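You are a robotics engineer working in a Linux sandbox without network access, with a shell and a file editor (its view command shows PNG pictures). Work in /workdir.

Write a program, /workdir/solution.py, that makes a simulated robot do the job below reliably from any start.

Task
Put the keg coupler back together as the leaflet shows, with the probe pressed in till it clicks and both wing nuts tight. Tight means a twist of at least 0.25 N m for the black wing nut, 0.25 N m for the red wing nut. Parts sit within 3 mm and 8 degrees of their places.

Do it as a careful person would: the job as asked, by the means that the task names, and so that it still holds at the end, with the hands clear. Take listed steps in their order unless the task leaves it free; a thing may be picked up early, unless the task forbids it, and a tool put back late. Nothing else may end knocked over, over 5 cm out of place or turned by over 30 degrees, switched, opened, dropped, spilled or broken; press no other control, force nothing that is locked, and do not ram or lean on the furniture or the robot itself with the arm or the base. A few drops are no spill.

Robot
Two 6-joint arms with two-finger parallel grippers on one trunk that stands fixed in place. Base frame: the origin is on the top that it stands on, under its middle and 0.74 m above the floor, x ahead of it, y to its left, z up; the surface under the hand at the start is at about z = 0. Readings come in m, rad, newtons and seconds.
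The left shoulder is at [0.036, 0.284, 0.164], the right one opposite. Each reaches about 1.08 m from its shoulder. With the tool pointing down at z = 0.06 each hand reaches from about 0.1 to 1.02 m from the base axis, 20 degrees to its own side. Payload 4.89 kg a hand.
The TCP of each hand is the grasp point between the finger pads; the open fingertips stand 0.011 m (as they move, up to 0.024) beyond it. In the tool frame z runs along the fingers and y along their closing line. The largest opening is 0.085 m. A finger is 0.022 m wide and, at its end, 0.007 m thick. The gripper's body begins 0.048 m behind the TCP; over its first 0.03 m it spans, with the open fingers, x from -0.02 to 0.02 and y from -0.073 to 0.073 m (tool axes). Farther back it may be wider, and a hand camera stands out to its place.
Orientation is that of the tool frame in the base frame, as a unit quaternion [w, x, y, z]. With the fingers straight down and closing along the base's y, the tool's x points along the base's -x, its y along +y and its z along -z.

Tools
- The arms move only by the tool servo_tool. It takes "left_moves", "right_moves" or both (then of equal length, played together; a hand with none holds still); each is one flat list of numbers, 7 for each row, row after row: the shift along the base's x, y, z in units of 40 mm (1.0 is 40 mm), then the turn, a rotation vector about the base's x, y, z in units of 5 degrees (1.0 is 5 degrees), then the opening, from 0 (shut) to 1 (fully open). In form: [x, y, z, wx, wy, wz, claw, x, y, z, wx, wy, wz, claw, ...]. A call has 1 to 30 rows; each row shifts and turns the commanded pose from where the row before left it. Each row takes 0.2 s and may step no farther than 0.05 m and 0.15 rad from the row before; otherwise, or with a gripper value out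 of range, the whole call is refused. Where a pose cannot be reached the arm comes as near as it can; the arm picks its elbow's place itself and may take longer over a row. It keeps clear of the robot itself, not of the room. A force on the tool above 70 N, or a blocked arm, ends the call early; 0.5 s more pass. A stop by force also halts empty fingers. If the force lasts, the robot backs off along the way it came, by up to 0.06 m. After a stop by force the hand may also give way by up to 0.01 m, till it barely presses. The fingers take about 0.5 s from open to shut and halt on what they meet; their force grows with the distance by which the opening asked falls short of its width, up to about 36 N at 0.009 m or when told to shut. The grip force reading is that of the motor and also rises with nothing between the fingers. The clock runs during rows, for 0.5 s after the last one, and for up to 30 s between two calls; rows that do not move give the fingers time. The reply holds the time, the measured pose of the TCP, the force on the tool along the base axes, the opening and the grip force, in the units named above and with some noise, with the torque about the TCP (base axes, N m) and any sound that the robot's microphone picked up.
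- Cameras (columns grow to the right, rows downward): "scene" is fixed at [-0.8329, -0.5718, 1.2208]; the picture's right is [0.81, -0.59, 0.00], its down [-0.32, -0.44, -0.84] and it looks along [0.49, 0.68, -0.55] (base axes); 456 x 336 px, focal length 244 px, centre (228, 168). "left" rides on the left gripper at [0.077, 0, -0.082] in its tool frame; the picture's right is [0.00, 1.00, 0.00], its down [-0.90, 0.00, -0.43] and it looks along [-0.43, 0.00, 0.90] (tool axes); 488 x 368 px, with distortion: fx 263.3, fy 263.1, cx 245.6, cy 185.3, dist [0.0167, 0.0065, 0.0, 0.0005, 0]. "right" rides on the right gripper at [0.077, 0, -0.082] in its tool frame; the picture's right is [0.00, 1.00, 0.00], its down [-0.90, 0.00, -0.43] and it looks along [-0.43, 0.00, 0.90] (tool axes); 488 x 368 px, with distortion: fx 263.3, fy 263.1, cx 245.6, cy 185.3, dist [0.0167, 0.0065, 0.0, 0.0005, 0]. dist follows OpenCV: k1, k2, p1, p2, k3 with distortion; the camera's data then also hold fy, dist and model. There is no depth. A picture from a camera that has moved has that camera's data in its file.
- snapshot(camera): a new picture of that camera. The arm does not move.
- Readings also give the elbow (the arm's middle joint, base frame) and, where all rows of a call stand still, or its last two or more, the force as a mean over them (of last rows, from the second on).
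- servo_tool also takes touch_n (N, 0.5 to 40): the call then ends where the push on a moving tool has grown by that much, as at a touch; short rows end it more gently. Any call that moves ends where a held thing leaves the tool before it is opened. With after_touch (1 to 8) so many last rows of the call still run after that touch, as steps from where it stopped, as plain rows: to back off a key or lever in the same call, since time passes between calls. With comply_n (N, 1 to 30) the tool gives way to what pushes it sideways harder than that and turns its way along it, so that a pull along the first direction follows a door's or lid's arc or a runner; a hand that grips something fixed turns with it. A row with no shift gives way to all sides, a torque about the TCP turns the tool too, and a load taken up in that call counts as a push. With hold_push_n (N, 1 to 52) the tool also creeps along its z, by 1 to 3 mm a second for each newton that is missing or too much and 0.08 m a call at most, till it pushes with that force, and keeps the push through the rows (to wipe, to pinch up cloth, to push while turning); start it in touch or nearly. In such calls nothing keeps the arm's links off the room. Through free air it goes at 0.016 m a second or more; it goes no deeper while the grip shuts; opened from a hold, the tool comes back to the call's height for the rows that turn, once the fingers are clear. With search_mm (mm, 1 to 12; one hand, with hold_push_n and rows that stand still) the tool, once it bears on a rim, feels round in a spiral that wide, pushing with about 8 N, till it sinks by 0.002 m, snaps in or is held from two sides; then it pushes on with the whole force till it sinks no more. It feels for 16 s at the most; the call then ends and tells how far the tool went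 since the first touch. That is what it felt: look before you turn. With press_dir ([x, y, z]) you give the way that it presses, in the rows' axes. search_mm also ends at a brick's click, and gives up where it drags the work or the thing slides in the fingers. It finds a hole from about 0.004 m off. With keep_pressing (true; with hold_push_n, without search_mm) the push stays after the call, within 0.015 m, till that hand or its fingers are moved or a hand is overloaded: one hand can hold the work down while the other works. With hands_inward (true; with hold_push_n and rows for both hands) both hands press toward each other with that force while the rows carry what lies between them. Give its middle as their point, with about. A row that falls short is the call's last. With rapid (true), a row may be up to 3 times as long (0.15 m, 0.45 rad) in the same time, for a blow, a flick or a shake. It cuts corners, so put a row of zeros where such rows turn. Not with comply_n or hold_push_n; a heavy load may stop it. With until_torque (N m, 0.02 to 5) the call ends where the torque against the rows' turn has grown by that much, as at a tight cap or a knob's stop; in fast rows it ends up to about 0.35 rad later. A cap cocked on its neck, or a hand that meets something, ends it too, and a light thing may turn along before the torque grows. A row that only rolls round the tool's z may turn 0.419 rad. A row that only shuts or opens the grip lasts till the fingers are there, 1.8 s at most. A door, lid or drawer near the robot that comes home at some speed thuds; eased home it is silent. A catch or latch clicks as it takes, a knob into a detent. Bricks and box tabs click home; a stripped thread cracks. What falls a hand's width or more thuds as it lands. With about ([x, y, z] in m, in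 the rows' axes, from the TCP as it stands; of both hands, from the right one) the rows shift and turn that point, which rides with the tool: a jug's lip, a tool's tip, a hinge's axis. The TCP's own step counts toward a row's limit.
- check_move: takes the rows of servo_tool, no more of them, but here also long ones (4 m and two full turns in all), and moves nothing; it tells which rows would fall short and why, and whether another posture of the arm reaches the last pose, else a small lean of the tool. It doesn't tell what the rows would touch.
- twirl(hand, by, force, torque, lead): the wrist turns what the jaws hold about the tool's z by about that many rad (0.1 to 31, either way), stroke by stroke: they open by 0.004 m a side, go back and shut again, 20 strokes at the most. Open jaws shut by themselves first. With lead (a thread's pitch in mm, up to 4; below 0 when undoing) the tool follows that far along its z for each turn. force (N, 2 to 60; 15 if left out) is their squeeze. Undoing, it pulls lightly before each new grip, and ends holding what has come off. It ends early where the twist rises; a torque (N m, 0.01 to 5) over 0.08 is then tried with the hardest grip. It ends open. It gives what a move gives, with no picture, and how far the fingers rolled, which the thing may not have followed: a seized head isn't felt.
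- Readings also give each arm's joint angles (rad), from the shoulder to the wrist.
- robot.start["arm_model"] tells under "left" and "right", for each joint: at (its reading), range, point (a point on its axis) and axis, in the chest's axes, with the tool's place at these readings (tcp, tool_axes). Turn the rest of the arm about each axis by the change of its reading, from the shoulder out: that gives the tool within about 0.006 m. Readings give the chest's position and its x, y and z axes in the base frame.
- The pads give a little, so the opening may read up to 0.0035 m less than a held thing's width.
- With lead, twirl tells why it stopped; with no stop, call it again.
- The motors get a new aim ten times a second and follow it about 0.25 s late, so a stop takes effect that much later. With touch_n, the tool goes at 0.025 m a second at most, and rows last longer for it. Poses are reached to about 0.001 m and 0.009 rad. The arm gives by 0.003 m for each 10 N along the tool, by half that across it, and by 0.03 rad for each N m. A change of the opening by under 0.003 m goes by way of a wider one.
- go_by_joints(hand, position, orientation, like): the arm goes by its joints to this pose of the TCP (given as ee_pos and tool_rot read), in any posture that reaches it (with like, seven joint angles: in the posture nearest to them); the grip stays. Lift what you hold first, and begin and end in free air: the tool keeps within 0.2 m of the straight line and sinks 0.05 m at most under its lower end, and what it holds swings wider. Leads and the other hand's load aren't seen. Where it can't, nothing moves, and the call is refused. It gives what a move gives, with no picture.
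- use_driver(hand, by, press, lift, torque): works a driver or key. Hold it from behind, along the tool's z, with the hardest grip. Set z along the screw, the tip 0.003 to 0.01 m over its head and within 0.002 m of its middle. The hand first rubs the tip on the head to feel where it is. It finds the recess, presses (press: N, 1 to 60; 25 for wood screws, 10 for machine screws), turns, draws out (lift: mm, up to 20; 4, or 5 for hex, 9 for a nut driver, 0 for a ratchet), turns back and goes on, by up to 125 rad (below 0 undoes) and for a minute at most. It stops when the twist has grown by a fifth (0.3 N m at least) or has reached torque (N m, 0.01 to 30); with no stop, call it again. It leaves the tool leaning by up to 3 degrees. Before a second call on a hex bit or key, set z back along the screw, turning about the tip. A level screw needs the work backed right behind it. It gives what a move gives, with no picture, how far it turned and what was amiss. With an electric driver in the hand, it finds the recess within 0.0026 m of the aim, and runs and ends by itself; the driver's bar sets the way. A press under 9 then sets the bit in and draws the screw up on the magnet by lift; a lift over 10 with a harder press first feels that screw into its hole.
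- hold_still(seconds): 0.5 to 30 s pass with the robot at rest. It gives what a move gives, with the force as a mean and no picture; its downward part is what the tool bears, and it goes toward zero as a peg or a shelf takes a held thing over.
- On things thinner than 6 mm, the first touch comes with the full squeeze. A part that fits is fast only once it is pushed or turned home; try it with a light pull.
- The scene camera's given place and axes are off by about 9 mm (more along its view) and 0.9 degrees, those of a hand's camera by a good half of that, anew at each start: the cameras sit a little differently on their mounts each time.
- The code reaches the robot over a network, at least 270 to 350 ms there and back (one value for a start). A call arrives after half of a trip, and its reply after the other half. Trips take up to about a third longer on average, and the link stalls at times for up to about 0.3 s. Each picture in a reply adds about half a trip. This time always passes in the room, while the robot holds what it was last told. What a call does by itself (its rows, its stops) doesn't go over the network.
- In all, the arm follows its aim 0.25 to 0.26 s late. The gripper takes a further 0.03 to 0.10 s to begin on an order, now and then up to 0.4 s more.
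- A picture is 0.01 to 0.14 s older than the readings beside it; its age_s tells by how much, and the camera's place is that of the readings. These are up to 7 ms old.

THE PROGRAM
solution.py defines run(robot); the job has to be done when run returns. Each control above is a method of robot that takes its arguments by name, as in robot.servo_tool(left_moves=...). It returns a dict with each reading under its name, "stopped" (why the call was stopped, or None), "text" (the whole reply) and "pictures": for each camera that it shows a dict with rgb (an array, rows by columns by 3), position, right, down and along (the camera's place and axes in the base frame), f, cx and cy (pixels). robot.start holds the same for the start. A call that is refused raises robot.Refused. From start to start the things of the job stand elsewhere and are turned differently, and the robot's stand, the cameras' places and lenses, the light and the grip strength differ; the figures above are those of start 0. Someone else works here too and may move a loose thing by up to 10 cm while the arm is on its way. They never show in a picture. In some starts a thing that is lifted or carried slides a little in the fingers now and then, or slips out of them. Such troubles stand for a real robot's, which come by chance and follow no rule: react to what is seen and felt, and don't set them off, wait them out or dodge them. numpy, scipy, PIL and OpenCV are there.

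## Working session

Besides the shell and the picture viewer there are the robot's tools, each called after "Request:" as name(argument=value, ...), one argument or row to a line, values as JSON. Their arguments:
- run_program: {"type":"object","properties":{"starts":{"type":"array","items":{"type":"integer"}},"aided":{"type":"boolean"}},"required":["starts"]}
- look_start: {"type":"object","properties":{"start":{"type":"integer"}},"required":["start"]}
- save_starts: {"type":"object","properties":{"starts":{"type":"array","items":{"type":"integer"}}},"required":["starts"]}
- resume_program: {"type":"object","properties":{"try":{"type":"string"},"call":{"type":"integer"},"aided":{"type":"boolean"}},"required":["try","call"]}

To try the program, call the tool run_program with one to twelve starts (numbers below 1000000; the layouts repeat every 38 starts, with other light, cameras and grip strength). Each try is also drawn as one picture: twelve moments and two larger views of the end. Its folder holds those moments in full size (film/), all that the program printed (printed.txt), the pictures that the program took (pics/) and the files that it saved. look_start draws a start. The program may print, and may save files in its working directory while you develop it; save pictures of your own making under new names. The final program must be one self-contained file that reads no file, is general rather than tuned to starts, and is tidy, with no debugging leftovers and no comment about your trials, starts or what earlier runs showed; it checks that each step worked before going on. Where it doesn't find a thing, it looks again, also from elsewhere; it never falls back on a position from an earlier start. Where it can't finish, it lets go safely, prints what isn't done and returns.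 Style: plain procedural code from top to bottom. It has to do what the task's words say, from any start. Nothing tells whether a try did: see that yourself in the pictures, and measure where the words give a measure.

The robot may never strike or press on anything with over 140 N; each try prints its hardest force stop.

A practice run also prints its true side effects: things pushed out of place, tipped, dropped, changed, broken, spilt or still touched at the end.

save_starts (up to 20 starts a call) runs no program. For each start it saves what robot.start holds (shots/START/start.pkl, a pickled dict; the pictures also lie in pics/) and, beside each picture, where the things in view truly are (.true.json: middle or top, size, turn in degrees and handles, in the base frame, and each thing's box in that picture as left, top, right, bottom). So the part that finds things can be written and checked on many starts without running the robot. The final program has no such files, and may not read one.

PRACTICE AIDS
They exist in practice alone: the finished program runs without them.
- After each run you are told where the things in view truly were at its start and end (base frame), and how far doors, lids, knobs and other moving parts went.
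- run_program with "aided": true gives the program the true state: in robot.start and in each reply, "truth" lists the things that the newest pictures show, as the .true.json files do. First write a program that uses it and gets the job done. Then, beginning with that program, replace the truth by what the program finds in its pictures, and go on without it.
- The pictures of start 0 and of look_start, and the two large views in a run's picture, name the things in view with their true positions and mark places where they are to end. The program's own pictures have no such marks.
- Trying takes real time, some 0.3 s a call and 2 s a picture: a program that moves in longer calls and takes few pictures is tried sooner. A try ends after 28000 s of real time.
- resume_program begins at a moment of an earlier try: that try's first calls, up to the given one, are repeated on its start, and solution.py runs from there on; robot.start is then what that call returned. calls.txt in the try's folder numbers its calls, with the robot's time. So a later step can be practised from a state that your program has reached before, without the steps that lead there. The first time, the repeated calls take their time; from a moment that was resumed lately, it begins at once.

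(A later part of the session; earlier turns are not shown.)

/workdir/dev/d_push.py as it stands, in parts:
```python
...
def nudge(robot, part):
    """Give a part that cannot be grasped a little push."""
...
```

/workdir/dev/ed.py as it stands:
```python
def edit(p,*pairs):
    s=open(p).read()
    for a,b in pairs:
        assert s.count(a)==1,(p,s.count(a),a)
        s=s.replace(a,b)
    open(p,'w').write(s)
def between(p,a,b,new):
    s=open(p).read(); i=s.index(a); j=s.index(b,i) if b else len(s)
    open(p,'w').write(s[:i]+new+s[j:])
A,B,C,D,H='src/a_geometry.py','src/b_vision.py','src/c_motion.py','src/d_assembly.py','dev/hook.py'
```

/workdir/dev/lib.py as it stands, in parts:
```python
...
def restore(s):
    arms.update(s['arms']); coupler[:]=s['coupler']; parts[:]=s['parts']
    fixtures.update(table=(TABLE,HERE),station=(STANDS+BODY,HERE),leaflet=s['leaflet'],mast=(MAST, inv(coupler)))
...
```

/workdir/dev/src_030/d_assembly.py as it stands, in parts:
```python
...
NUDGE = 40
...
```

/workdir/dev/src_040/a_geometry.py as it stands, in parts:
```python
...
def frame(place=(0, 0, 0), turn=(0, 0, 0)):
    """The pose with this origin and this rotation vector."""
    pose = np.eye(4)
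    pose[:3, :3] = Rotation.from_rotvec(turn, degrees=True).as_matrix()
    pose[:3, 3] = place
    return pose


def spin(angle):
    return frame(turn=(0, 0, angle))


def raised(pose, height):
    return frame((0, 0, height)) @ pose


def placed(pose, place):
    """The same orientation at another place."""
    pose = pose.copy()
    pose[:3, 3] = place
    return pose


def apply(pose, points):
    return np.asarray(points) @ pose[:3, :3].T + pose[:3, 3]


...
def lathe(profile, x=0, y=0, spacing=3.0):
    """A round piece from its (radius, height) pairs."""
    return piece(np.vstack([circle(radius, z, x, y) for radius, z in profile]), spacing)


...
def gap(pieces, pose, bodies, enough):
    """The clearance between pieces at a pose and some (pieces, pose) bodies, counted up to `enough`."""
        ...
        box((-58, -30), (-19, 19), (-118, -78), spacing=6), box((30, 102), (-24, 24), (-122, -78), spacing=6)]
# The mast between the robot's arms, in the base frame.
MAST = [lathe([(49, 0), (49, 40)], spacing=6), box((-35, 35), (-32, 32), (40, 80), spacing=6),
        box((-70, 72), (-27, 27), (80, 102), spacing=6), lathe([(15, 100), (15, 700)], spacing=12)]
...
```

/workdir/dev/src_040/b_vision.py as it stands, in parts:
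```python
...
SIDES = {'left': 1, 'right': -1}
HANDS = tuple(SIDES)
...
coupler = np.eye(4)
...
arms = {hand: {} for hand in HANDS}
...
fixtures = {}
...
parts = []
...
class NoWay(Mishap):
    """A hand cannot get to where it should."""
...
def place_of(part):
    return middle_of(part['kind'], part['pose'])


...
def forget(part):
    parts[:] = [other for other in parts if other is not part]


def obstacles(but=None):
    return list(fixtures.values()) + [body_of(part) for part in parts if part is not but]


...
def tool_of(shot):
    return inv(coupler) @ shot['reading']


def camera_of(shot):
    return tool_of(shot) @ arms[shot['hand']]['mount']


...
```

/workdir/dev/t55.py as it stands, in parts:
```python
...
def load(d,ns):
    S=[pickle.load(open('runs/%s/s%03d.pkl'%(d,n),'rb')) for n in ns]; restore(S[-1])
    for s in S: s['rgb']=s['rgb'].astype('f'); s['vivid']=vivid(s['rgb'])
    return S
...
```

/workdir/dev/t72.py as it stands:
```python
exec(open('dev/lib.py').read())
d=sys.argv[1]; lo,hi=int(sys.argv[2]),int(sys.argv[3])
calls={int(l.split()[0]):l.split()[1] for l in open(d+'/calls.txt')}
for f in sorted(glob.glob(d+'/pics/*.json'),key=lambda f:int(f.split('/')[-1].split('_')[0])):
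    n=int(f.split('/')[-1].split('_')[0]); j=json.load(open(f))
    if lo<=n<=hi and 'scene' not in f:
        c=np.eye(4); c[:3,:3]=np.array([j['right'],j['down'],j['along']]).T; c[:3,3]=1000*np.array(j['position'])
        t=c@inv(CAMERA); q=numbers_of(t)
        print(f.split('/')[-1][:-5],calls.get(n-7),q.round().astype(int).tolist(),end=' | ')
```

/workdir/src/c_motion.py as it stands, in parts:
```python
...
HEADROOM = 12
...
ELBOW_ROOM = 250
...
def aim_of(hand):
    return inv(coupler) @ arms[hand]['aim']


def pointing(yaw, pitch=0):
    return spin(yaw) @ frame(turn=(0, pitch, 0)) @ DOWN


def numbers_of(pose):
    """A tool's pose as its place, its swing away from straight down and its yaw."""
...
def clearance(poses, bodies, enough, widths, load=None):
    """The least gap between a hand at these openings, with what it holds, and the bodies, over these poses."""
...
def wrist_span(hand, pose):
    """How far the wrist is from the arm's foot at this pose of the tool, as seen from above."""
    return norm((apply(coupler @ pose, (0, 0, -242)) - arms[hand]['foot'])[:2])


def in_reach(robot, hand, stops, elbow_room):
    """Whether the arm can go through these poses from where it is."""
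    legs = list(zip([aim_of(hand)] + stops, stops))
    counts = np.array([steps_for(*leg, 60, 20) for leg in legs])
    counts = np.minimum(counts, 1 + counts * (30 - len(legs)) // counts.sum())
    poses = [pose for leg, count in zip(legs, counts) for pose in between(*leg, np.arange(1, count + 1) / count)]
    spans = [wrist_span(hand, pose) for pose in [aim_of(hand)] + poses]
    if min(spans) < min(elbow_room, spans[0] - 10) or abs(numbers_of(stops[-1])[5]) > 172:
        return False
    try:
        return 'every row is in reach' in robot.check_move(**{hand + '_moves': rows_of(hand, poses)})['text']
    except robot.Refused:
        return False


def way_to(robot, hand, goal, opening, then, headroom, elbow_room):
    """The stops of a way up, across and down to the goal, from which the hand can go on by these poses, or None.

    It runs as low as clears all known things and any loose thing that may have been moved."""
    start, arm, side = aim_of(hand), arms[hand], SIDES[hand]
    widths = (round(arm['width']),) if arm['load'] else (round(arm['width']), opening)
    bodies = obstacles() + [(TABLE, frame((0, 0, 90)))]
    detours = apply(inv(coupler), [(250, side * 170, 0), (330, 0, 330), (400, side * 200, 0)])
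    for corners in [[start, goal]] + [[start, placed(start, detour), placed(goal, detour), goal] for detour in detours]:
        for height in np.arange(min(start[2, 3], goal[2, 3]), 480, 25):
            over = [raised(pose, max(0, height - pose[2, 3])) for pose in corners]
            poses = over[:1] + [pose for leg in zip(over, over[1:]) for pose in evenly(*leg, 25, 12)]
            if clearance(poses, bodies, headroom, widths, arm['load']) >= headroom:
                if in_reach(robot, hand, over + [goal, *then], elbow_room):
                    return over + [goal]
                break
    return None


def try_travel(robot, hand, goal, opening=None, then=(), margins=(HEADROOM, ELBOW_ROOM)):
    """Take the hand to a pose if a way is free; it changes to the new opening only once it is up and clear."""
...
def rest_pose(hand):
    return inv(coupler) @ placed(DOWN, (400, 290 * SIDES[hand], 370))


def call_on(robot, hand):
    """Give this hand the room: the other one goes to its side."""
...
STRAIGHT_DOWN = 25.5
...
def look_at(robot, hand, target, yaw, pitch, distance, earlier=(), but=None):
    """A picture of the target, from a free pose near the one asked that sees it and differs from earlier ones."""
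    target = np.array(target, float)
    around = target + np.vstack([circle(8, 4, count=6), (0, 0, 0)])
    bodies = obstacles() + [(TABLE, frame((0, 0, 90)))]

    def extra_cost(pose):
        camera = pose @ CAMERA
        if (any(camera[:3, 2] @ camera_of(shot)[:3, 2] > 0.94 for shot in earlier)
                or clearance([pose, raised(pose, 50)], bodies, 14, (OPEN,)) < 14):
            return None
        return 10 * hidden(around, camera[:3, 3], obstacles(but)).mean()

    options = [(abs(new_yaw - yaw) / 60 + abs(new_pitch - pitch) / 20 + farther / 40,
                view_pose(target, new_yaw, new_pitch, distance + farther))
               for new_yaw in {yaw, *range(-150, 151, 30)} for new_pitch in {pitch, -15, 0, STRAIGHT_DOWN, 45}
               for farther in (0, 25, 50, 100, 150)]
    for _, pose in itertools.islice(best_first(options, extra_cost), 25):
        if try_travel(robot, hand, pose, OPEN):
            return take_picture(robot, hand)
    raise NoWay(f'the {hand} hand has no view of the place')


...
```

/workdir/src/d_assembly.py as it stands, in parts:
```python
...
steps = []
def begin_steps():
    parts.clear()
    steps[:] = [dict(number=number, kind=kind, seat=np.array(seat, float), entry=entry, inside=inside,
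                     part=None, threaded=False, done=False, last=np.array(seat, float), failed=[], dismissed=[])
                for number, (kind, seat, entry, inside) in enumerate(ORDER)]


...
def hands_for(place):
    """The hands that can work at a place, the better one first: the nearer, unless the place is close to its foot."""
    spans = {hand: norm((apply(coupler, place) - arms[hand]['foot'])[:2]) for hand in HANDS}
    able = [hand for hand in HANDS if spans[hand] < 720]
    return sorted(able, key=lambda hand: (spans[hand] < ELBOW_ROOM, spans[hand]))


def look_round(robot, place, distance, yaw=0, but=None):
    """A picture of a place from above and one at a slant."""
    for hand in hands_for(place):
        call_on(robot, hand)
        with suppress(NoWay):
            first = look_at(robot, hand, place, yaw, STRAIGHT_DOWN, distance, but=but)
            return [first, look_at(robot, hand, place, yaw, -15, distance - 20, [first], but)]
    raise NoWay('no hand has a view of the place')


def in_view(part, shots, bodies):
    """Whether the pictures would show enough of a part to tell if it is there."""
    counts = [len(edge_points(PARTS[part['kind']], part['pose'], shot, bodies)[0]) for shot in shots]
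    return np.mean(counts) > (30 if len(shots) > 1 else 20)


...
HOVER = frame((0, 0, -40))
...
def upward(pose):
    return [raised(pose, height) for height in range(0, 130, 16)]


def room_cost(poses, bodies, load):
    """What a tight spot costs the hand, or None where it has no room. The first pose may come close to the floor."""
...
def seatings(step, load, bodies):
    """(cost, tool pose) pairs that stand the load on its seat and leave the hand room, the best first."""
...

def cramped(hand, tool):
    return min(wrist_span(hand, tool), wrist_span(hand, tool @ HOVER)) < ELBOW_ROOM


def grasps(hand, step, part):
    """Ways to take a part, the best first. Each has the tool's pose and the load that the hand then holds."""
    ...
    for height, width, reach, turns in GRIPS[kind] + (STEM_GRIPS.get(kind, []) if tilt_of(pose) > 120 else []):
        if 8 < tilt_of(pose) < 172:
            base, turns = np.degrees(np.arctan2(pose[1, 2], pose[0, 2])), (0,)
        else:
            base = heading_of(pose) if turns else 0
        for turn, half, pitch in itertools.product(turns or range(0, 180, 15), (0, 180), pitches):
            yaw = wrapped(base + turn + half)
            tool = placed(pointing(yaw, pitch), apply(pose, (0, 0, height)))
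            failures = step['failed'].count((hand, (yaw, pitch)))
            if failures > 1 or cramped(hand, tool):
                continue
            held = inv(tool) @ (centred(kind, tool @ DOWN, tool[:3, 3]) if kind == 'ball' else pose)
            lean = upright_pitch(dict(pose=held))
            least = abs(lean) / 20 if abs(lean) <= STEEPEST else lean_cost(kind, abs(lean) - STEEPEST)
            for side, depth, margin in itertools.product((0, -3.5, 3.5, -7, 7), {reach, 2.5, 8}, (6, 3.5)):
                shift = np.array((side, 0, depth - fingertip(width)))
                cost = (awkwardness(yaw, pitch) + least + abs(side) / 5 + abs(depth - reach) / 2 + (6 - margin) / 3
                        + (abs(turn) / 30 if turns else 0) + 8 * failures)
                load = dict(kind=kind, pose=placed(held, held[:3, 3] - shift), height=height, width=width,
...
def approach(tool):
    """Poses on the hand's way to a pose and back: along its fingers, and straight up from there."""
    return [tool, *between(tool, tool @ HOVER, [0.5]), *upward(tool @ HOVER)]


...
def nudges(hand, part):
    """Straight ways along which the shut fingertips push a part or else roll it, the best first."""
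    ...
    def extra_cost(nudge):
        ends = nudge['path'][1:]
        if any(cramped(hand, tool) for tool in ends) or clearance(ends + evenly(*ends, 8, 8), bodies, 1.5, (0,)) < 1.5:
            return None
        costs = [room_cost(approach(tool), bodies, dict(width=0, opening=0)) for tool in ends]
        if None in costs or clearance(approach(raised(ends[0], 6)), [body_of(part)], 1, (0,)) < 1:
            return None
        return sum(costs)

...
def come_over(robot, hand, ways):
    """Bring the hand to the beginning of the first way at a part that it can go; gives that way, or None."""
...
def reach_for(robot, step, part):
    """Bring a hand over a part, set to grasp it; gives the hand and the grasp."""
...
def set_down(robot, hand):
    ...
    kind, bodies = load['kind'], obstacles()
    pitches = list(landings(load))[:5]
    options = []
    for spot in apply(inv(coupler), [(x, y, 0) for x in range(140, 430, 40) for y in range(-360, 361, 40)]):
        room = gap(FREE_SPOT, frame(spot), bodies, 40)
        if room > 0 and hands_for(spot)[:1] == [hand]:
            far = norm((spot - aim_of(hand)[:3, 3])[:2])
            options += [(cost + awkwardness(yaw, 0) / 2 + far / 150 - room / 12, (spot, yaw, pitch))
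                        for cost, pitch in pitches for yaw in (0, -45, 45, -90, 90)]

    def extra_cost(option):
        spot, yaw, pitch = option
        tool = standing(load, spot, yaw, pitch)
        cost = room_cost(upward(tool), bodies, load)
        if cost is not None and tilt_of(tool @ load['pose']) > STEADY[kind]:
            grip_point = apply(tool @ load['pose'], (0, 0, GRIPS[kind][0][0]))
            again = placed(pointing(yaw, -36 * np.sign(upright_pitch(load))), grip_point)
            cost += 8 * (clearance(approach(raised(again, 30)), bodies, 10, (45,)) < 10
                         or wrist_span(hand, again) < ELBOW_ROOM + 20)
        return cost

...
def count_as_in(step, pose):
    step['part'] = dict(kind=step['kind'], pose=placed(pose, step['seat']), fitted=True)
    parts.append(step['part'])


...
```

View /workdir/v/a.png

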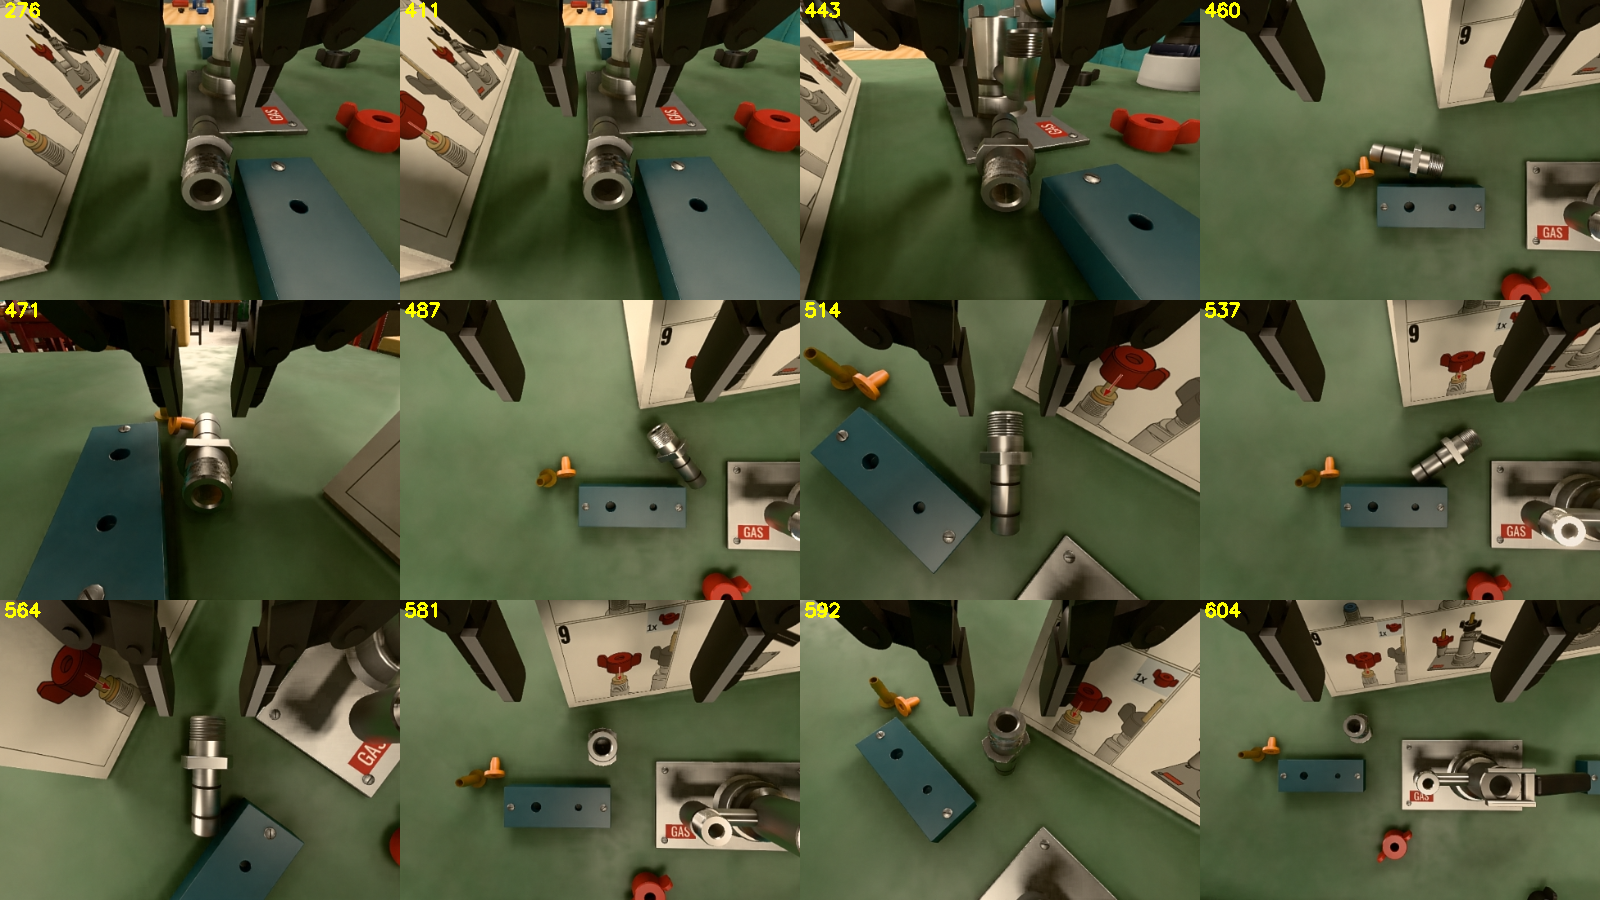

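```bash
cd /workdir; python - <<'EOF'
import pickle,glob,numpy as np
f=sorted(glob.glob('shots/*/start.pkl'))[0]; s=pickle.load(open(f,'rb'))
for h in ('left','right'):
    M=s['arm_model'][h]; print(h,np.round(M['at'],2),M['tcp'])
    for p,a in zip(M['point'],M['axis']): print('  ',np.round(np.array(p)*1000),np.round(a,2))
EOF
sed -n 60,120p src/a_geometry.py | grep -n "def " -A3
```

```text
left [0.18 0.01 0.   1.63 1.64 1.57 0.18] [0.5236, 0.2017, 0.1562]
   [ 60. 420.   0.] [ 0.  0. -1.]
   [ 36. 284.   0.] [0.17 0.98 0.  ]
   [ 36. 284.   0.] [0. 0. 0.]
   [ 62. 412. 425.] [0.17 0.98 0.  ]
   [447. 344. 398.] [-0.17 -0.98  0.  ]
   [425. 219. 398.] [ 0.98 -0.17 -0.  ]
   [524. 202. 298.] [0. 0. 1.]
right [0.23 0.06 0.   1.5  1.56 1.57 0.23] [0.5341, -0.1719, 0.1846]
   [  60. -420.    0.] [0. 0. 1.]
   [  29. -286.    0.] [-0.23  0.97  0.  ]
   [  29. -286.    0.] [0. 0. 0.]
   [  84. -407.  424.] [-0.23  0.97  0.  ]
   [ 466. -318.  427.] [ 0.23 -0.97  0.  ]
   [ 437. -195.  427.] [-0.97 -0.23  0.  ]
   [ 534. -172.  327.] [-0.  0. -1.]
1:def along_edge(start, end, spacing):
2-    count = int(np.ceil(norm(end - start) / spacing))
3-    return start + np.outer((np.arange(count) + 0.5) / count, end - start)
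4-
--
6:def piece(corners, spacing=3.0):
7-    """A convex shape: its planes, and points on its edges with the edge's way and the normals of its two faces."""
8-    corners = np.array(corners, float)
9-    hull = ConvexHull(corners)
--
25:def box(xs, ys, zs, spacing=3.0):
26-    return piece(list(itertools.product(xs, ys, zs)), spacing)
27-
28-
29:def circle(radius, z, x=0, y=0, count=24):
30-    angles = np.arange(count) * 2 * np.pi / count
31-    radius = radius * 2 / (1 + np.cos(np.pi / count))
32-    return np.c_[x + radius * np.cos(angles), y + radius * np.sin(angles), np.full(count, z)]
--
35:def rectangle(xs, ys, z):
36-    return np.array([(xs[0], ys[0], z), (xs[1], ys[0], z), (xs[1], ys[1], z), (xs[0], ys[1], z)], float)
37-
38-
39:def lathe(profile, x=0, y=0, spacing=3.0):
40-    """A round piece from its (radius, height) pairs."""
41-    return piece(np.vstack([circle(radius, z, x, y) for radius, z in profile]), spacing)
42-
--
44:def prism(xs, section, spacing=3.0):
45-    """A piece with this (y, z) section between two values of x."""
46-    return piece([(x, y, z) for x in xs for y, z in section], spacing)
47-
--
49:def marks(loops, spacing=3.0):
50-    """Points and ways along closed lines that can be seen on a surface."""
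51-    rows = [(point, (end - start) / norm(end - start))
52-            for loop in loops for start, end in zip(loop, np.roll(loop, -1, axis=0))
--
57:def outside(shape, points):
58-    """How far the points lie outside a piece, at least."""
59-    return (points @ shape['planes'][:, :3].T + shape['planes'][:, 3]).max(1)
60-
```

```bash
cd /workdir; cp -r src dev/src_041; cat > /tmp/e4.py <<'EOF'
exec(open('dev/ed.py').read())
edit(A, ("# The mast between the robot's arms, in the base frame.\n", """# The joint between forearm and wrist, with z along its axis and away from the robot's middle.
WRIST_JOINT = [lathe([(46, -60), (46, 175)], spacing=12)]
# The mast between the robot's arms, in the base frame.
"""))
edit(C,
('''def in_reach(robot, hand, stops, elbow_room):
''', '''def wrist_hits(hand, pose):
    """Whether the joint between forearm and wrist, which sinks as the fingers point outward, comes near any thing."""
    tool = coupler @ pose
    wrist = apply(tool, (0, 0, -242))
    x, y, _ = wrist - arms[hand]['foot']
    plane = spin(np.degrees(np.arctan2(y, x) + SIDES[hand] * np.arcsin(min(134 / np.hypot(x, y), 1))))
    link = np.cross(tool[:3, 2], plane[:3, 1])
    joint = placed(plane @ frame(turn=(-90 * SIDES[hand], 0, 0)), wrist - 100 * link / norm(link))
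    return gap(WRIST_JOINT, inv(coupler) @ joint, obstacles(), HEADROOM) < HEADROOM


def cramped(hand, *poses):
    """Whether elbow or wrist lack room at any of these poses of the tool."""
    return any(wrist_span(hand, pose) < ELBOW_ROOM or wrist_hits(hand, pose) for pose in poses)


def in_reach(robot, hand, stops, elbow_room):
'''),
('''    if min(spans) < min(elbow_room, spans[0] - 10) or abs(numbers_of(stops[-1])[5]) > 172:
''', '''    if (min(spans) < min(elbow_room, spans[0] - 10) or abs(numbers_of(stops[-1])[5]) > 172
            or any(wrist_hits(hand, pose) for pose in poses)):
'''),
('''            if clearance(poses, bodies, headroom, widths, arm['load']) >= headroom:
''', '''            if (clearance(poses, bodies, headroom, widths, arm['load']) >= headroom
                    and not any(wrist_hits(hand, pose) for pose in poses)):
'''),
('''        if (any(camera[:3, 2] @ camera_of(shot)[:3, 2] > 0.94 for shot in earlier)
''', '''        if (cramped(hand, pose) or any(camera[:3, 2] @ camera_of(shot)[:3, 2] > 0.94 for shot in earlier)
'''),
("{pitch, -15, 0, STRAIGHT_DOWN, 45}", "{pitch, -15, 0, STRAIGHT_DOWN, 50}"))
edit(D,
('''def cramped(hand, tool):
    return min(wrist_span(hand, tool), wrist_span(hand, tool @ HOVER)) < ELBOW_ROOM


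''', ''),
('''            failures = step['failed'].count((hand, (yaw, pitch)))
            if failures > 1 or cramped(hand, tool):
''', '''            failures = sum(other == hand and norm(np.subtract(was, (yaw, pitch))) < 6 for other, was in step['failed'])
            if failures > 1 or cramped(hand, tool, tool @ HOVER):
'''),
('''        if any(cramped(hand, tool) for tool in ends) or clearance(''', '''        if cramped(hand, *nudge['path']) or clearance('''),
('''for yaw in (0, -45, 45, -90, 90)]''', '''for yaw in range(-135, 136, 45)]'''),
('''        cost = room_cost(upward(tool), bodies, load)
        if cost is not None and tilt_of''', '''        cost = None if cramped(hand, tool) else room_cost(upward(tool), bodies, load)
        if cost is not None and tilt_of'''),
('''            cost += 8 * (clearance(approach(raised(again, 30)), bodies, 10, (45,)) < 10
                         or wrist_span(hand, again) < ELBOW_ROOM + 20)
''', '''            cost += 8 * (clearance(approach(raised(again, 30)), bodies, 10, (45,)) < 10
                         or wrist_span(hand, again) < ELBOW_ROOM + 20 or wrist_hits(hand, again))
'''))
between(D, 'def look_round(', 'def in_view(', '''def look_round(robot, place, distance, yaw=0, but=None):
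    """A picture of a place from above and, if a hand has room for it, one at a slant."""
    shots = []
    for hand in hands_for(place):
        call_on(robot, hand)
        with suppress(NoWay):
            shots.append(look_at(robot, hand, place, yaw, STRAIGHT_DOWN, distance, but=but))
            return shots + [look_at(robot, hand, place, yaw, -15, distance - 20, shots[-1:], but)]
    if not shots:
        raise NoWay('no hand has a view of the place')
    return shots


''')
EOF
python /tmp/e4.py; awk 'length>120{print FILENAME": "FNR": "length}' src/*.py
cat > dev/t73.py <<'EOF'
exec(open('dev/lib.py').read())
# 1: logged poses that the new check would refuse
n=bad=0
for d in sorted(glob.glob('runs/040_*'))[:6]+sorted(glob.glob('runs/039_*'))[:4]:
    for f in sorted(glob.glob(d+'/s???.pkl'))[15:]:
        s=pickle.load(open(f,'rb')); restore(s); n+=1
        if wrist_hits(s['hand'],tool_of(s)): bad+=1; print(f,numbers_of(tool_of(s)).round(),s['by'][:2])
print(n,bad)
for pitch in (-20,-28,-36,-45,-52,-60,-66,52,66):
    print(pitch,[int(wrist_hits('left',inv(coupler)@placed(pointing(yaw,pitch),(330,300,25)))) for yaw in range(-135,136,45)])
EOF
cat > dev/t74.py <<'EOF'
exec(open('dev/lib.py').read())
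import copy
class Fake:
    Refused=KeyError
    def check_move(self,**k): return dict(text='every row is in reach')
robot=Fake()
def glide(robot,hand,*stops,pace=0): arms[hand]['aim']=arms[hand]['reading']=coupler@stops[-1]
def set_opening(robot,hand,o): arms[hand]['opening']=arms[hand]['width']=o
def take_picture(robot,hand): print('   view',hand,numbers_of(arms[hand]['aim']).round(),round(wrist_span(hand,aim_of(hand))),end=''); return dict(hand=hand,reading=arms[hand]['reading'])
s=pickle.load(open('runs/040_start85/s015.pkl','rb'))
k=int(sys.argv[1])
cases=[(0,(201,-407),-113,(215,-10)),(0,(235,-400),30,(315,-10)),(5,(220,404),0,(265,40)),(1,(73,-49),0,(215,-10)),(2,(28,-138),0,(215,-10)),(3,(260,-415),0,(215,-10)),(3,(37,111),0,(215,-10)),(5,(113,25),0,(215,-10)),(7,(144,-131),24,(215,-10)),(4,(190,-420),50,(215,-10)),(1,(170,-400),0,(215,-10)),(2,(180,400),0,(215,40)),(6,(150,330),0,(215,40))]
for num,xy,yaw,st in cases[k::4]:
    restore(copy.deepcopy(s)); begin_steps(); coupler[:2,3]=st; fixtures['mast']=(MAST,inv(coupler))
    for h in HANDS: arms[h].update(aim=coupler@rest_pose(h),reading=coupler@rest_pose(h),load=None,opening=85,width=85)
    for q in steps[:num]: count_as_in(q,spin(90))
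    step=steps[num]; part=dict(kind=step['kind'],pose=placed(spin(yaw),apply(inv(coupler),(*xy,0))),fitted=False); parts.append(part)
    t=time.time(); print(step['kind'],xy,hands_for(place_of(part)),end='')
    try:
        look_round(robot,place_of(part),220,but=part)
        nudge_out=lambda robot,part: print('  NUDGE',[bool(come_over(robot,h,nudges(h,part))) for h in hands_for(place_of(part))],end='') or True
        hand,g=reach_for(robot,step,part); print('  grasp',hand,np.round(g['turn']),end='')
        glide(robot,hand,g['tool']@HOVER); arms[hand].update(load=g['load'],width=g['load']['width']); forget(part)
        print('  seat',next((numbers_of(tool).round() for _,tool in seatings(step,g['load'],obstacles()) if try_travel(robot,hand,raised(tool,step['entry']+22-step['seat'][2]),then=[tool])),None),end='')
    except Mishap as e: print('  MISHAP',e,end='')
    print('  %.0fs'%(time.time()-t),flush=True)
EOF
nproc; (timeout 100 python dev/t73.py > /tmp/o73 2>&1 &) ; for k in 0 1 2 3; do timeout 110 python dev/t74.py $k > /tmp/o74_$k 2>&1 & done; wait; cat /tmp/o73 /tmp/o74_*
```

```text
2
runs/040_start80/s067.pkl [-188.   56.  121.   15.    0.   90.] ['look_at', 'look_round']
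runs/040_start80/s068.pkl [-181.   80.   71.   27.    7.  105.] ['pick_up', 'g']
Traceback (most recent call last):
  File "/workdir/dev/t73.py", line 7, in <module>
    if wrist_hits(s['hand'],tool_of(s)): bad+=1; print(f,numbers_of(tool_of(s)).round(),s['by'][:2])
       ~~~~~~~~~~^^^^^^^^^^^^^^^^^^^^^^
  File "<string>", line 150, in wrist_hits
  File "<string>", line 126, in gap
TypeError: cannot unpack non-iterable NoneType object
probe (201, -407) ['right']   view right [ 235. -407.  153.   -0.   25.    0.] 280   view right [ 259. -374.  171.   -8.   13. -150.] 265  grasp right [-15  35]  seat [  5.   1. 127.  -5.  35.   8.]  1s
retainer (28, -138) ['right', 'left']   view right [  62. -138.  120.   -0.   25.    0.] 301   view right [ -23. -138.  119.    0.  -15.    0.] 317  grasp right [0 0]  seat [ -0.   0. 148.   0.  -0.   0.]  1s
red nut (144, -131) ['right', 'left']   view right [ 178. -131.  125.   -0.   25.    0.] 365   view right [  93. -131.  124.    0.  -15.    0.] 290  grasp right [24.  0.]  seat [  0.  72. 101.  -0.  -0. -60.]  1s
tailpiece (150, 330) ['left']   view left [180. 313. 131.  13.  22. -30.] 263   view left [183. 272. 149.  13.   8. 120.] 254  grasp left [-15  35]  seat [ 10.  72. 124.  -0.  35.   0.]  0s
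probe (235, -400) ['right']   view right [ 269. -400.  153.   -0.   25.    0.] 314   view right [ 265. -383.  133.   -8.   13. -150.] 268  grasp right [-30  25]  seat [  5.   3. 127. -12.  22.  30.]  1s
tailpiece (260, -415) ['right']   view right [ 294. -415.  131.   -0.   25.    0.] 338   view right [ 285. -371.  130.  -13.    7. -120.] 276  grasp right [ 0 15]  seat [  5.   0. 165.   0.  15.   0.]  1s
black nut (190, -420) ['right']   view right [ 224. -420.  125.   -0.   25.    0.] 268   view right [ 248. -387.  143.   -8.   13. -150.] 251  grasp right [35. 35.]  seat [  7.   0. 144.  -0.  35.  -0.]  1s
valve (220, 404) ['left']   view left [254. 404. 123.  -0.  25.   0.] 299   view left [ 264.  429.  122.   -8.   13. -150.] 261  grasp left [ 0 25]  seat [  7.  76. 102. -12.  22.  30.]  1s
tailpiece (37, 111) ['left', 'right']   view left [ 71. 111. 131.  -0.  25.   0.] 330   view left [-14. 111. 130.   0. -15.   0.] 338  grasp left [0 0]  seat [ -0.   0. 166.   0.  -0.   0.]  1s
ball (170, -400) ['right']   view right [ 269. -400.  140.   -0.   50.    0.] 395   view right [ 256. -350.  175.   -8.   13. -150.] 270  grasp right [15 35]  seat [ -7.  -0. 128.   0.   0.  -0.]  1s
ball (73, -49) ['right', 'left']   view right [107. -49. 144.  -0.  25.   0.] 401   view right [ 48. -93. 118.  13.  -7.  60.] 276  grasp right [-75  15]  seat [ -0.   0. 128.  -0.  -0.   0.]  3s
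valve (113, 25) ['left', 'right']   view left [147.  25. 148.  -0.  25.   0.] 439   view left [ 96.  35. 132.  -0.  -0. -30.] 387  grasp left [-15   0]  seat [ -0.  72. 104.  -0.  -0. -60.]  1s
retainer (180, 400) ['left']   view left [214. 400. 120.  -0.  25.   0.] 259   view left [270. 400. 123.  -0.  50.   0.] 396  grasp left [ 0 35]  seat [  6.   0. 148.   0.  35.   0.]  1s
```

```bash
cd /workdir; sed -i "s/restore(s); n+=1/restore(s); n+=1\n        if s['leaflet'] is None: continue/" dev/t73.py; timeout 60 python dev/t73.py | cut -c1-150 | tail -24; cat src/[a-z]_*.py > solution.py; python -c "import solution" && cp solution.py dev/sol_042.py
```

```text
runs/040_start80/s067.pkl [-188.   56.  121.   15.    0.   90.] ['look_at', 'look_round']
runs/040_start80/s068.pkl [-181.   80.   71.   27.    7.  105.] ['pick_up', 'g']
runs/039_start47/s103.pkl [-80. 119. 124.  15.   0.  90.] ['look_at', 'look_round']
runs/039_start47/s105.pkl [-116.  108.  152.   13.   -7.   60.] ['look_at', 'look_round']
runs/039_start47/s107.pkl [-111.  144.  180.   15.   -0.   90.] ['look_at', 'look_round']
runs/039_start47/s111.pkl [-99. 140. 181.  15.  -0.  90.] ['look_at', 'look_round']
825 6
-20 [0, 0, 0, 0, 0, 0, 0]
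-28 [0, 0, 0, 0, 0, 0, 0]
-36 [0, 0, 0, 0, 0, 0, 0]
-45 [0, 0, 0, 0, 0, 0, 0]
-52 [0, 0, 0, 0, 0, 0, 0]
-60 [0, 0, 0, 0, 0, 1, 1]
-66 [0, 0, 0, 1, 0, 1, 1]
52 [0, 0, 0, 0, 0, 0, 0]
66 [0, 1, 1, 1, 0, 0, 0]
```

Request:
run_program(
  starts=[64,65,66,67,68,69,70,71,72,73,74,75],
  aided=false,
)

```text
start 64: the program ran to its end; ended at 1160 s after 587 calls; force stops 0; side effects: none; picture: runs/042_start64/film.png
truly, at the start (base frame, m): ball retainer middle [0.312, -0.235, 0.008], turned 85.0 degrees; brass tailpiece middle [0.364, 0.045, 0.018], turned -16.0 degrees; coupler probe middle [0.132, -0.096, 0.04], turned -71.0 degrees; black wing nut middle [0.108, -0.203, 0.012], turned 126.0 degrees; red wing nut middle [0.133, 0.026, 0.012], turned -168.0 degrees; leaflet middle [0.563, -0.093, 0.133], turned -88.0 degrees
truly, at the end (base frame, m): brass tailpiece middle [0.265, 0.013, 0.101], turned -161.0 degrees; brass tailpiece middle [0.264, -0.059, 0.145], turned -20.0 degrees; coupler probe middle [0.265, -0.06, 0.086], turned -92.0 degrees; black wing nut middle [0.265, -0.06, 0.129], turned -158.0 degrees; red wing nut middle [0.265, 0.012, 0.085], turned 85.0 degrees; leaflet middle [0.563, -0.093, 0.133], turned -88.0 degrees
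The coupler is back together.

start 65: the program ran to its end; ended at 1282 s after 652 calls; force stops 0; side effects: none; picture: runs/042_start65/film.png
truly, at the start (base frame, m): brass tailpiece middle [0.26, -0.415, 0.018], turned 90.0 degrees; black wing nut middle [0.358, -0.332, 0.012], turned -102.0 degrees; red wing nut middle [0.144, -0.131, 0.012], turned 24.0 degrees; leaflet middle [0.426, -0.064, 0.133], turned -97.0 degrees; spirit level middle [0.75, 0.0, 0.046], turned 90.0 degrees
truly, at the end (base frame, m): brass tailpiece middle [0.215, 0.062, 0.101], turned -135.0 degrees; brass tailpiece middle [0.215, -0.01, 0.145], turned 6.0 degrees; coupler probe middle [0.215, -0.01, 0.086], turned -93.0 degrees; black wing nut middle [0.215, -0.009, 0.129], turned 148.0 degrees; red wing nut middle [0.215, 0.062, 0.085], turned -89.0 degrees; leaflet middle [0.426, -0.064, 0.133], turned -97.0 degrees
the tailpiece is no longer where it was
no hand could grasp the tailpiece where it lay
The coupler is back together.

start 66: the program ran to its end; ended at 1288 s after 631 calls; force stops 0; side effects: none; picture: runs/042_start66/film.png
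truly, at the start (base frame, m): brass tailpiece middle [0.315, -0.358, 0.018], turned 33.0 degrees; leaflet middle [0.564, 0.1, 0.133], turned -96.0 degrees; spirit level middle [0.85, 0.05, 0.046], turned 90.0 degrees
truly, at the end (base frame, m): brass tailpiece middle [0.315, 0.113, 0.101], turned -16.0 degrees; brass tailpiece middle [0.315, 0.042, 0.145], turned 161.0 degrees; coupler probe middle [0.315, 0.04, 0.086], turned 87.0 degrees; black wing nut middle [0.315, 0.041, 0.129], turned 141.0 degrees; red wing nut middle [0.315, 0.112, 0.085], turned 115.0 degrees; leaflet middle [0.564, 0.1, 0.133], turned -96.0 degrees
the tailpiece is no longer where it was
The coupler is back together.

start 67: the program ran to its end; ended at 1157 s after 583 calls; force stops 0; side effects: none; picture: runs/042_start67/film.png
truly, at the start (base frame, m): brass tailpiece middle [0.415, 0.131, 0.018], turned 113.0 degrees; leaflet middle [0.584, -0.031, 0.133], turned -100.0 degrees
truly, at the end (base frame, m): brass tailpiece middle [0.315, 0.04, 0.145], turned 91.0 degrees; brass tailpiece middle [0.315, 0.112, 0.101], turned 112.0 degrees; coupler probe middle [0.315, 0.04, 0.086], turned -93.0 degrees; black wing nut middle [0.315, 0.04, 0.129], turned -21.0 degrees; red wing nut middle [0.315, 0.112, 0.085], turned 160.0 degrees; leaflet middle [0.584, -0.031, 0.133], turned -100.0 degrees
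the valve has to be taken in another grip
The coupler is back together.

start 68: the program ran to its end; ended at 1106 s after 580 calls; force stops 0; side effects: none; picture: runs/042_start68/film.png
truly, at the start (base frame, m): coupler probe middle [0.226, -0.241, 0.04], turned -78.0 degrees; black wing nut middle [0.217, 0.103, 0.012], turned 38.0 degrees; red wing nut middle [0.178, 0.248, 0.012], turned 167.0 degrees; leaflet middle [0.494, 0.011, 0.133], turned -80.0 degrees; spirit level middle [0.85, 0.05, 0.046], turned 90.0 degrees
truly, at the end (base frame, m): brass tailpiece middle [0.315, 0.112, 0.101], turned 165.0 degrees; brass tailpiece middle [0.315, 0.04, 0.145], turned 56.0 degrees; coupler probe middle [0.315, 0.04, 0.086], turned -93.0 degrees; black wing nut middle [0.315, 0.04, 0.129], turned -24.0 degrees; red wing nut middle [0.315, 0.112, 0.085], turned -50.0 degrees; leaflet middle [0.494, 0.011, 0.133], turned -80.0 degrees
The coupler is back together.

start 69: the program ran to its end; ended at 1108 s after 561 calls; force stops 0; side effects: none; picture: runs/042_start69/film.png
truly, at the start (base frame, m): ball retainer middle [0.396, -0.263, 0.008], turned 72.0 degrees; brass tailpiece middle [0.348, -0.183, 0.018], turned -95.0 degrees; gas check valve middle [0.338, -0.108, 0.016], turned 0.0 degrees; black wing nut middle [0.399, -0.001, 0.012], turned 35.0 degrees; red wing nut middle [0.078, -0.08, 0.012], turned 133.0 degrees; leaflet middle [0.575, -0.002, 0.133], turned -82.0 degrees
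truly, at the end (base frame, m): brass tailpiece middle [0.315, -0.059, 0.145], turned -69.0 degrees; brass tailpiece middle [0.315, 0.011, 0.101], turned -51.0 degrees; coupler probe middle [0.315, -0.06, 0.086], turned 87.0 degrees; black wing nut middle [0.315, -0.06, 0.129], turned 5.0 degrees; red wing nut middle [0.315, 0.012, 0.085], turned 159.0 degrees; leaflet middle [0.575, -0.002, 0.133], turned -82.0 degrees
The coupler is back together.

start 70: the program ran to its end; ended at 1172 s after 609 calls; force stops 0; side effects: none; picture: runs/042_start70/film.png
truly, at the start (base frame, m): ball retainer middle [0.377, -0.195, 0.008], turned -91.0 degrees; gas check valve middle [0.41, 0.109, 0.011], turned 116.0 degrees; leaflet middle [0.567, -0.114, 0.133], turned -87.0 degrees
truly, at the end (base frame, m): brass tailpiece middle [0.316, -0.059, 0.145], turned 38.0 degrees; brass tailpiece middle [0.315, 0.012, 0.101], turned 10.0 degrees; coupler probe middle [0.315, -0.06, 0.086], turned 87.0 degrees; black wing nut middle [0.315, -0.059, 0.129], turned 155.0 degrees; red wing nut middle [0.315, 0.012, 0.085], turned -77.0 degrees; leaflet middle [0.567, -0.114, 0.133], turned -87.0 degrees
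the right hand stopped: stopped in row 10 (right hand): the held thing left the tool; the commanded pose is now the measured one
the black nut is no longer where it was
The coupler is back together.

start 71: the program ran to its end; ended at 1129 s after 595 calls; force stops 0; side effects: none; picture: runs/042_start71/film.png
truly, at the start (base frame, m): black wing nut middle [0.48, -0.32, 0.012], turned -61.0 degrees; leaflet middle [0.552, 0.114, 0.133], turned -93.0 degrees; spirit level middle [0.85, 0.1, 0.046], turned 90.0 degrees
truly, at the end (base frame, m): brass tailpiece middle [0.314, 0.091, 0.145], turned -171.0 degrees; brass tailpiece middle [0.315, 0.163, 0.101], turned -81.0 degrees; coupler probe middle [0.315, 0.09, 0.086], turned 87.0 degrees; black wing nut middle [0.315, 0.091, 0.129], turned -25.0 degrees; red wing nut middle [0.315, 0.162, 0.085], turned 101.0 degrees; leaflet middle [0.552, 0.114, 0.133], turned -93.0 degrees
the fingers missed the retainer
The coupler is back together.

start 72: the program ran to its end; ended at 712 s after 820 calls; force stops 0; side effects: none; picture: runs/042_start72/film.png
truly, at the start (base frame, m): brass tailpiece middle [0.365, -0.091, 0.018], turned -55.0 degrees; red wing nut middle [0.322, 0.337, 0.012], turned 63.0 degrees; leaflet middle [0.53, 0.068, 0.133], turned -98.0 degrees
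truly, at the end (base frame, m): ball retainer middle [0.265, 0.09, 0.123], turned -55.0 degrees; brass tailpiece middle [0.34, -0.135, 0.008], turned -28.0 degrees; gas check valve middle [0.22, 0.404, 0.011], turned -117.0 degrees; brass tailpiece middle [0.266, 0.09, 0.145], turned 52.0 degrees; coupler probe middle [0.265, 0.09, 0.086], turned -90.0 degrees; black wing nut middle [0.176, 0.283, 0.012], turned 5.0 degrees; red wing nut middle [0.322, 0.337, 0.012], turned 63.0 degrees; leaflet middle [0.53, 0.068, 0.133], turned -98.0 degrees
the tailpiece is no longer where it was
the black nut has to be taken in another grip
no way is free for the right hand
no way is free for the right hand
no way is free for the right hand
no way is free for the right hand
no way is free for the right hand
no way is free for the right hand
no way is free for the right hand
no way is free for the right hand
no way is free for the right hand
no way is free for the right hand
no way is free for the right hand
no way is free for the right hand
no way is free for the right hand
no way is free for the right hand
no way is free for the right hand
no way is free for the right hand
no way is free for the right hand
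no way is free for the right hand
no way is free for the right hand
no way is free for the right hand
no way is free for the right hand
no way is free for the right hand
Not done: tailpiece, black nut, valve, tailpiece, red nut

start 73: the program ran to its end; ended at 1192 s after 596 calls; force stops 0; side effects: none; picture: runs/042_start73/film.png
truly, at the start (base frame, m): leaflet middle [0.553, 0.048, 0.133], turned -81.0 degrees
truly, at the end (base frame, m): brass tailpiece middle [0.316, 0.041, 0.145], turned -167.0 degrees; brass tailpiece middle [0.316, 0.112, 0.101], turned 75.0 degrees; coupler probe middle [0.315, 0.04, 0.086], turned -93.0 degrees; black wing nut middle [0.315, 0.041, 0.129], turned -26.0 degrees; red wing nut middle [0.315, 0.112, 0.085], turned 99.0 degrees; leaflet middle [0.553, 0.048, 0.133], turned -81.0 degrees
the left hand stopped: stopped in row 11 (left hand): the held thing left the tool; the commanded pose is now the measured one
The coupler is back together.

start 74: the program ran to its end; ended at 1314 s after 676 calls; force stops 0; side effects: none; picture: runs/042_start74/film.png
truly, at the start (base frame, m): leaflet middle [0.492, 0.138, 0.133], turned -89.0 degrees; spirit level middle [0.8, 0.05, 0.046], turned 90.0 degrees
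truly, at the end (base frame, m): brass tailpiece middle [0.264, 0.04, 0.145], turned 9.0 degrees; brass tailpiece middle [0.265, 0.113, 0.101], turned 117.0 degrees; coupler probe middle [0.265, 0.04, 0.086], turned -93.0 degrees; black wing nut middle [0.265, 0.041, 0.129], turned -27.0 degrees; red wing nut middle [0.265, 0.112, 0.085], turned 132.0 degrees; leaflet middle [0.492, 0.138, 0.133], turned -89.0 degrees
the right hand stopped: stopped in row 12 (right hand): the held thing left the tool; the commanded pose is now the measured one
the retainer has to be taken in another grip
The coupler is back together.

start 75: the program ran to its end; ended at 1193 s after 634 calls; force stops 0; side effects: none; picture: runs/042_start75/film.png
truly, at the start (base frame, m): brass tailpiece middle [0.302, 0.361, 0.018], turned -16.0 degrees; red wing nut middle [0.099, 0.001, 0.012], turned -1.0 degrees; leaflet middle [0.562, -0.039, 0.133], turned -87.0 degrees; spirit level middle [0.8, 0.05, 0.046], turned 90.0 degrees
truly, at the end (base frame, m): brass tailpiece middle [0.266, 0.112, 0.101], turned -82.0 degrees; brass tailpiece middle [0.265, 0.04, 0.145], turned -18.0 degrees; coupler probe middle [0.265, 0.04, 0.086], turned 87.0 degrees; black wing nut middle [0.265, 0.041, 0.129], turned 156.0 degrees; red wing nut middle [0.265, 0.112, 0.085], turned 12.0 degrees; leaflet middle [0.562, -0.039, 0.133], turned -87.0 degrees
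The coupler is back together.
```

```bash
cd /workdir; python dev/t72.py runs/042_start72 150 2000; echo; awk '$1>=225 {s=$4; sub("servo_tool","SV",s); sub("check_move","c",s); sub("hold_still","h",s); sub("snapshot","PIC\n",s); if (s=="c") printf "c"; else printf " %s:%s(%.1f) ", $1,s,$2-p} {p=$2}' runs/042_start72/calls.txt
```

```text
150_left 244.1 [112, 101, 117, 0, -15, 0] | 157_left 254.3 [162, 101, 64, 0, 0, 0] | 167_left 268.9 [265, 92, 174, 0, 0, 0] | 177_left 287.1 [299, 91, 148, 0, 25, 0] | 185_right 302.9 [223, -127, 119, 0, 25, 0] | 190_right 309.8 [137, -126, 118, 0, -15, 0] | 196_right 317.2 [190, -127, 73, 0, 0, 0] | 206_right 332.8 [265, 90, 177, 0, 0, 0] | 213_right 343.3 [266, 90, 189, 0, 2, 0] | 218_right 350.1 [392, -73, 131, -13, 22, 30] | 223_right 358.1 [313, -91, 129, 0, -15, 0] | 228_right 363.6 [364, -91, 79, 0, 0, 0] | 235_left 375.2 [276, 92, 175, 0, 0, 0] | 237_left 376.8 [276, 92, 175, 0, 0, 0] | 244_right 390.4 [394, -73, 129, -13, 22, 30] | 249_right 398.3 [314, -91, 130, 0, -15, 0] | 253_right 405.8 [370, -57, 141, -25, 4, 80] | 257_right 413.4 [357, -132, 119, 15, -3, 80] | 264_left 423.6 [270, 223, 129, 0, 26, 0] | 268_left 425.6 [228, 222, 115, 0, 0, 0] | 275_left 439.1 [237, 224, 83, 0, 0, -15] | 284_left 448.1 [266, 90, 197, 0, 0, 0] | 291_left 468.4 [266, 91, 210, 0, 1, 0] | 297_right 475.4 [181, 288, 125, 0, 26, 0] | 309_right 480.1 [192, 265, 123, 7, 13, 150] | 324_right 486.3 [186, 280, 54, 9, 44, -11] | 
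 225:h(1.2)  226:PIC
(0.4) c 228:SV(2.4)  229:h(1.3)  230:PIC
(0.3) c 232:SV(1.8)  233:SV(1.8)  234:SV(3.4)  235:h(1.3)  236:PIC
(0.3)  237:SV(3.7)  238:SV(1.6)  239:SV(1.6)  240:SV(1.5)  241:SV(2.9) c 243:SV(3.6)  244:h(1.3)  245:PIC
(0.3)  246:SV(2.3)  247:SV(2.7)  248:SV(1.6)  249:SV(2.0)  250:h(1.3)  251:PIC
(0.3) c 253:SV(3.0) c 255:SV(4.4)  256:h(1.3)  257:PIC
(0.3) ccccccc 265:SV(6.9)  266:SV(3.8)  267:h(1.3)  268:PIC
(0.3) ccccccc 276:SV(1.8)  277:SV(1.8)  278:SV(6.8)  279:SV(4.7)  280:SV(2.0)  281:h(1.3)  282:PIC
(0.3)  283:SV(3.6)  284:SV(1.6)  285:SV(1.4)  286:SV(1.6)  287:SV(2.8) cccccccccccccccccccccccccccccccccccccccccccccccccccccccccccccccccccccccccccccccccccccccccccccccccccccccccccccccccccccccccccccccccccccccccccccccccccccccccccccccccccccccccccccccccccccccccccccccccccccccccccccccccccccccccccccccccccccccccccccccccccccccccccccccccccccccccccccccccccccccccccccccccccccccccccccccccccccccccccccccccccccccccccccccccccccccc 632:SV(2.8)  633:SV(1.6)  634:SV(2.0) ccccccccccccccccccccccccccccccccccccccccccccccccccccccccccccccccccccccccccccccccccccccccccccccccccccccccccccccccccccccccccccccccccccccccccccccccccccccccccccccccccccccccccccccccc 812:SV(1.8) cccccccc
```

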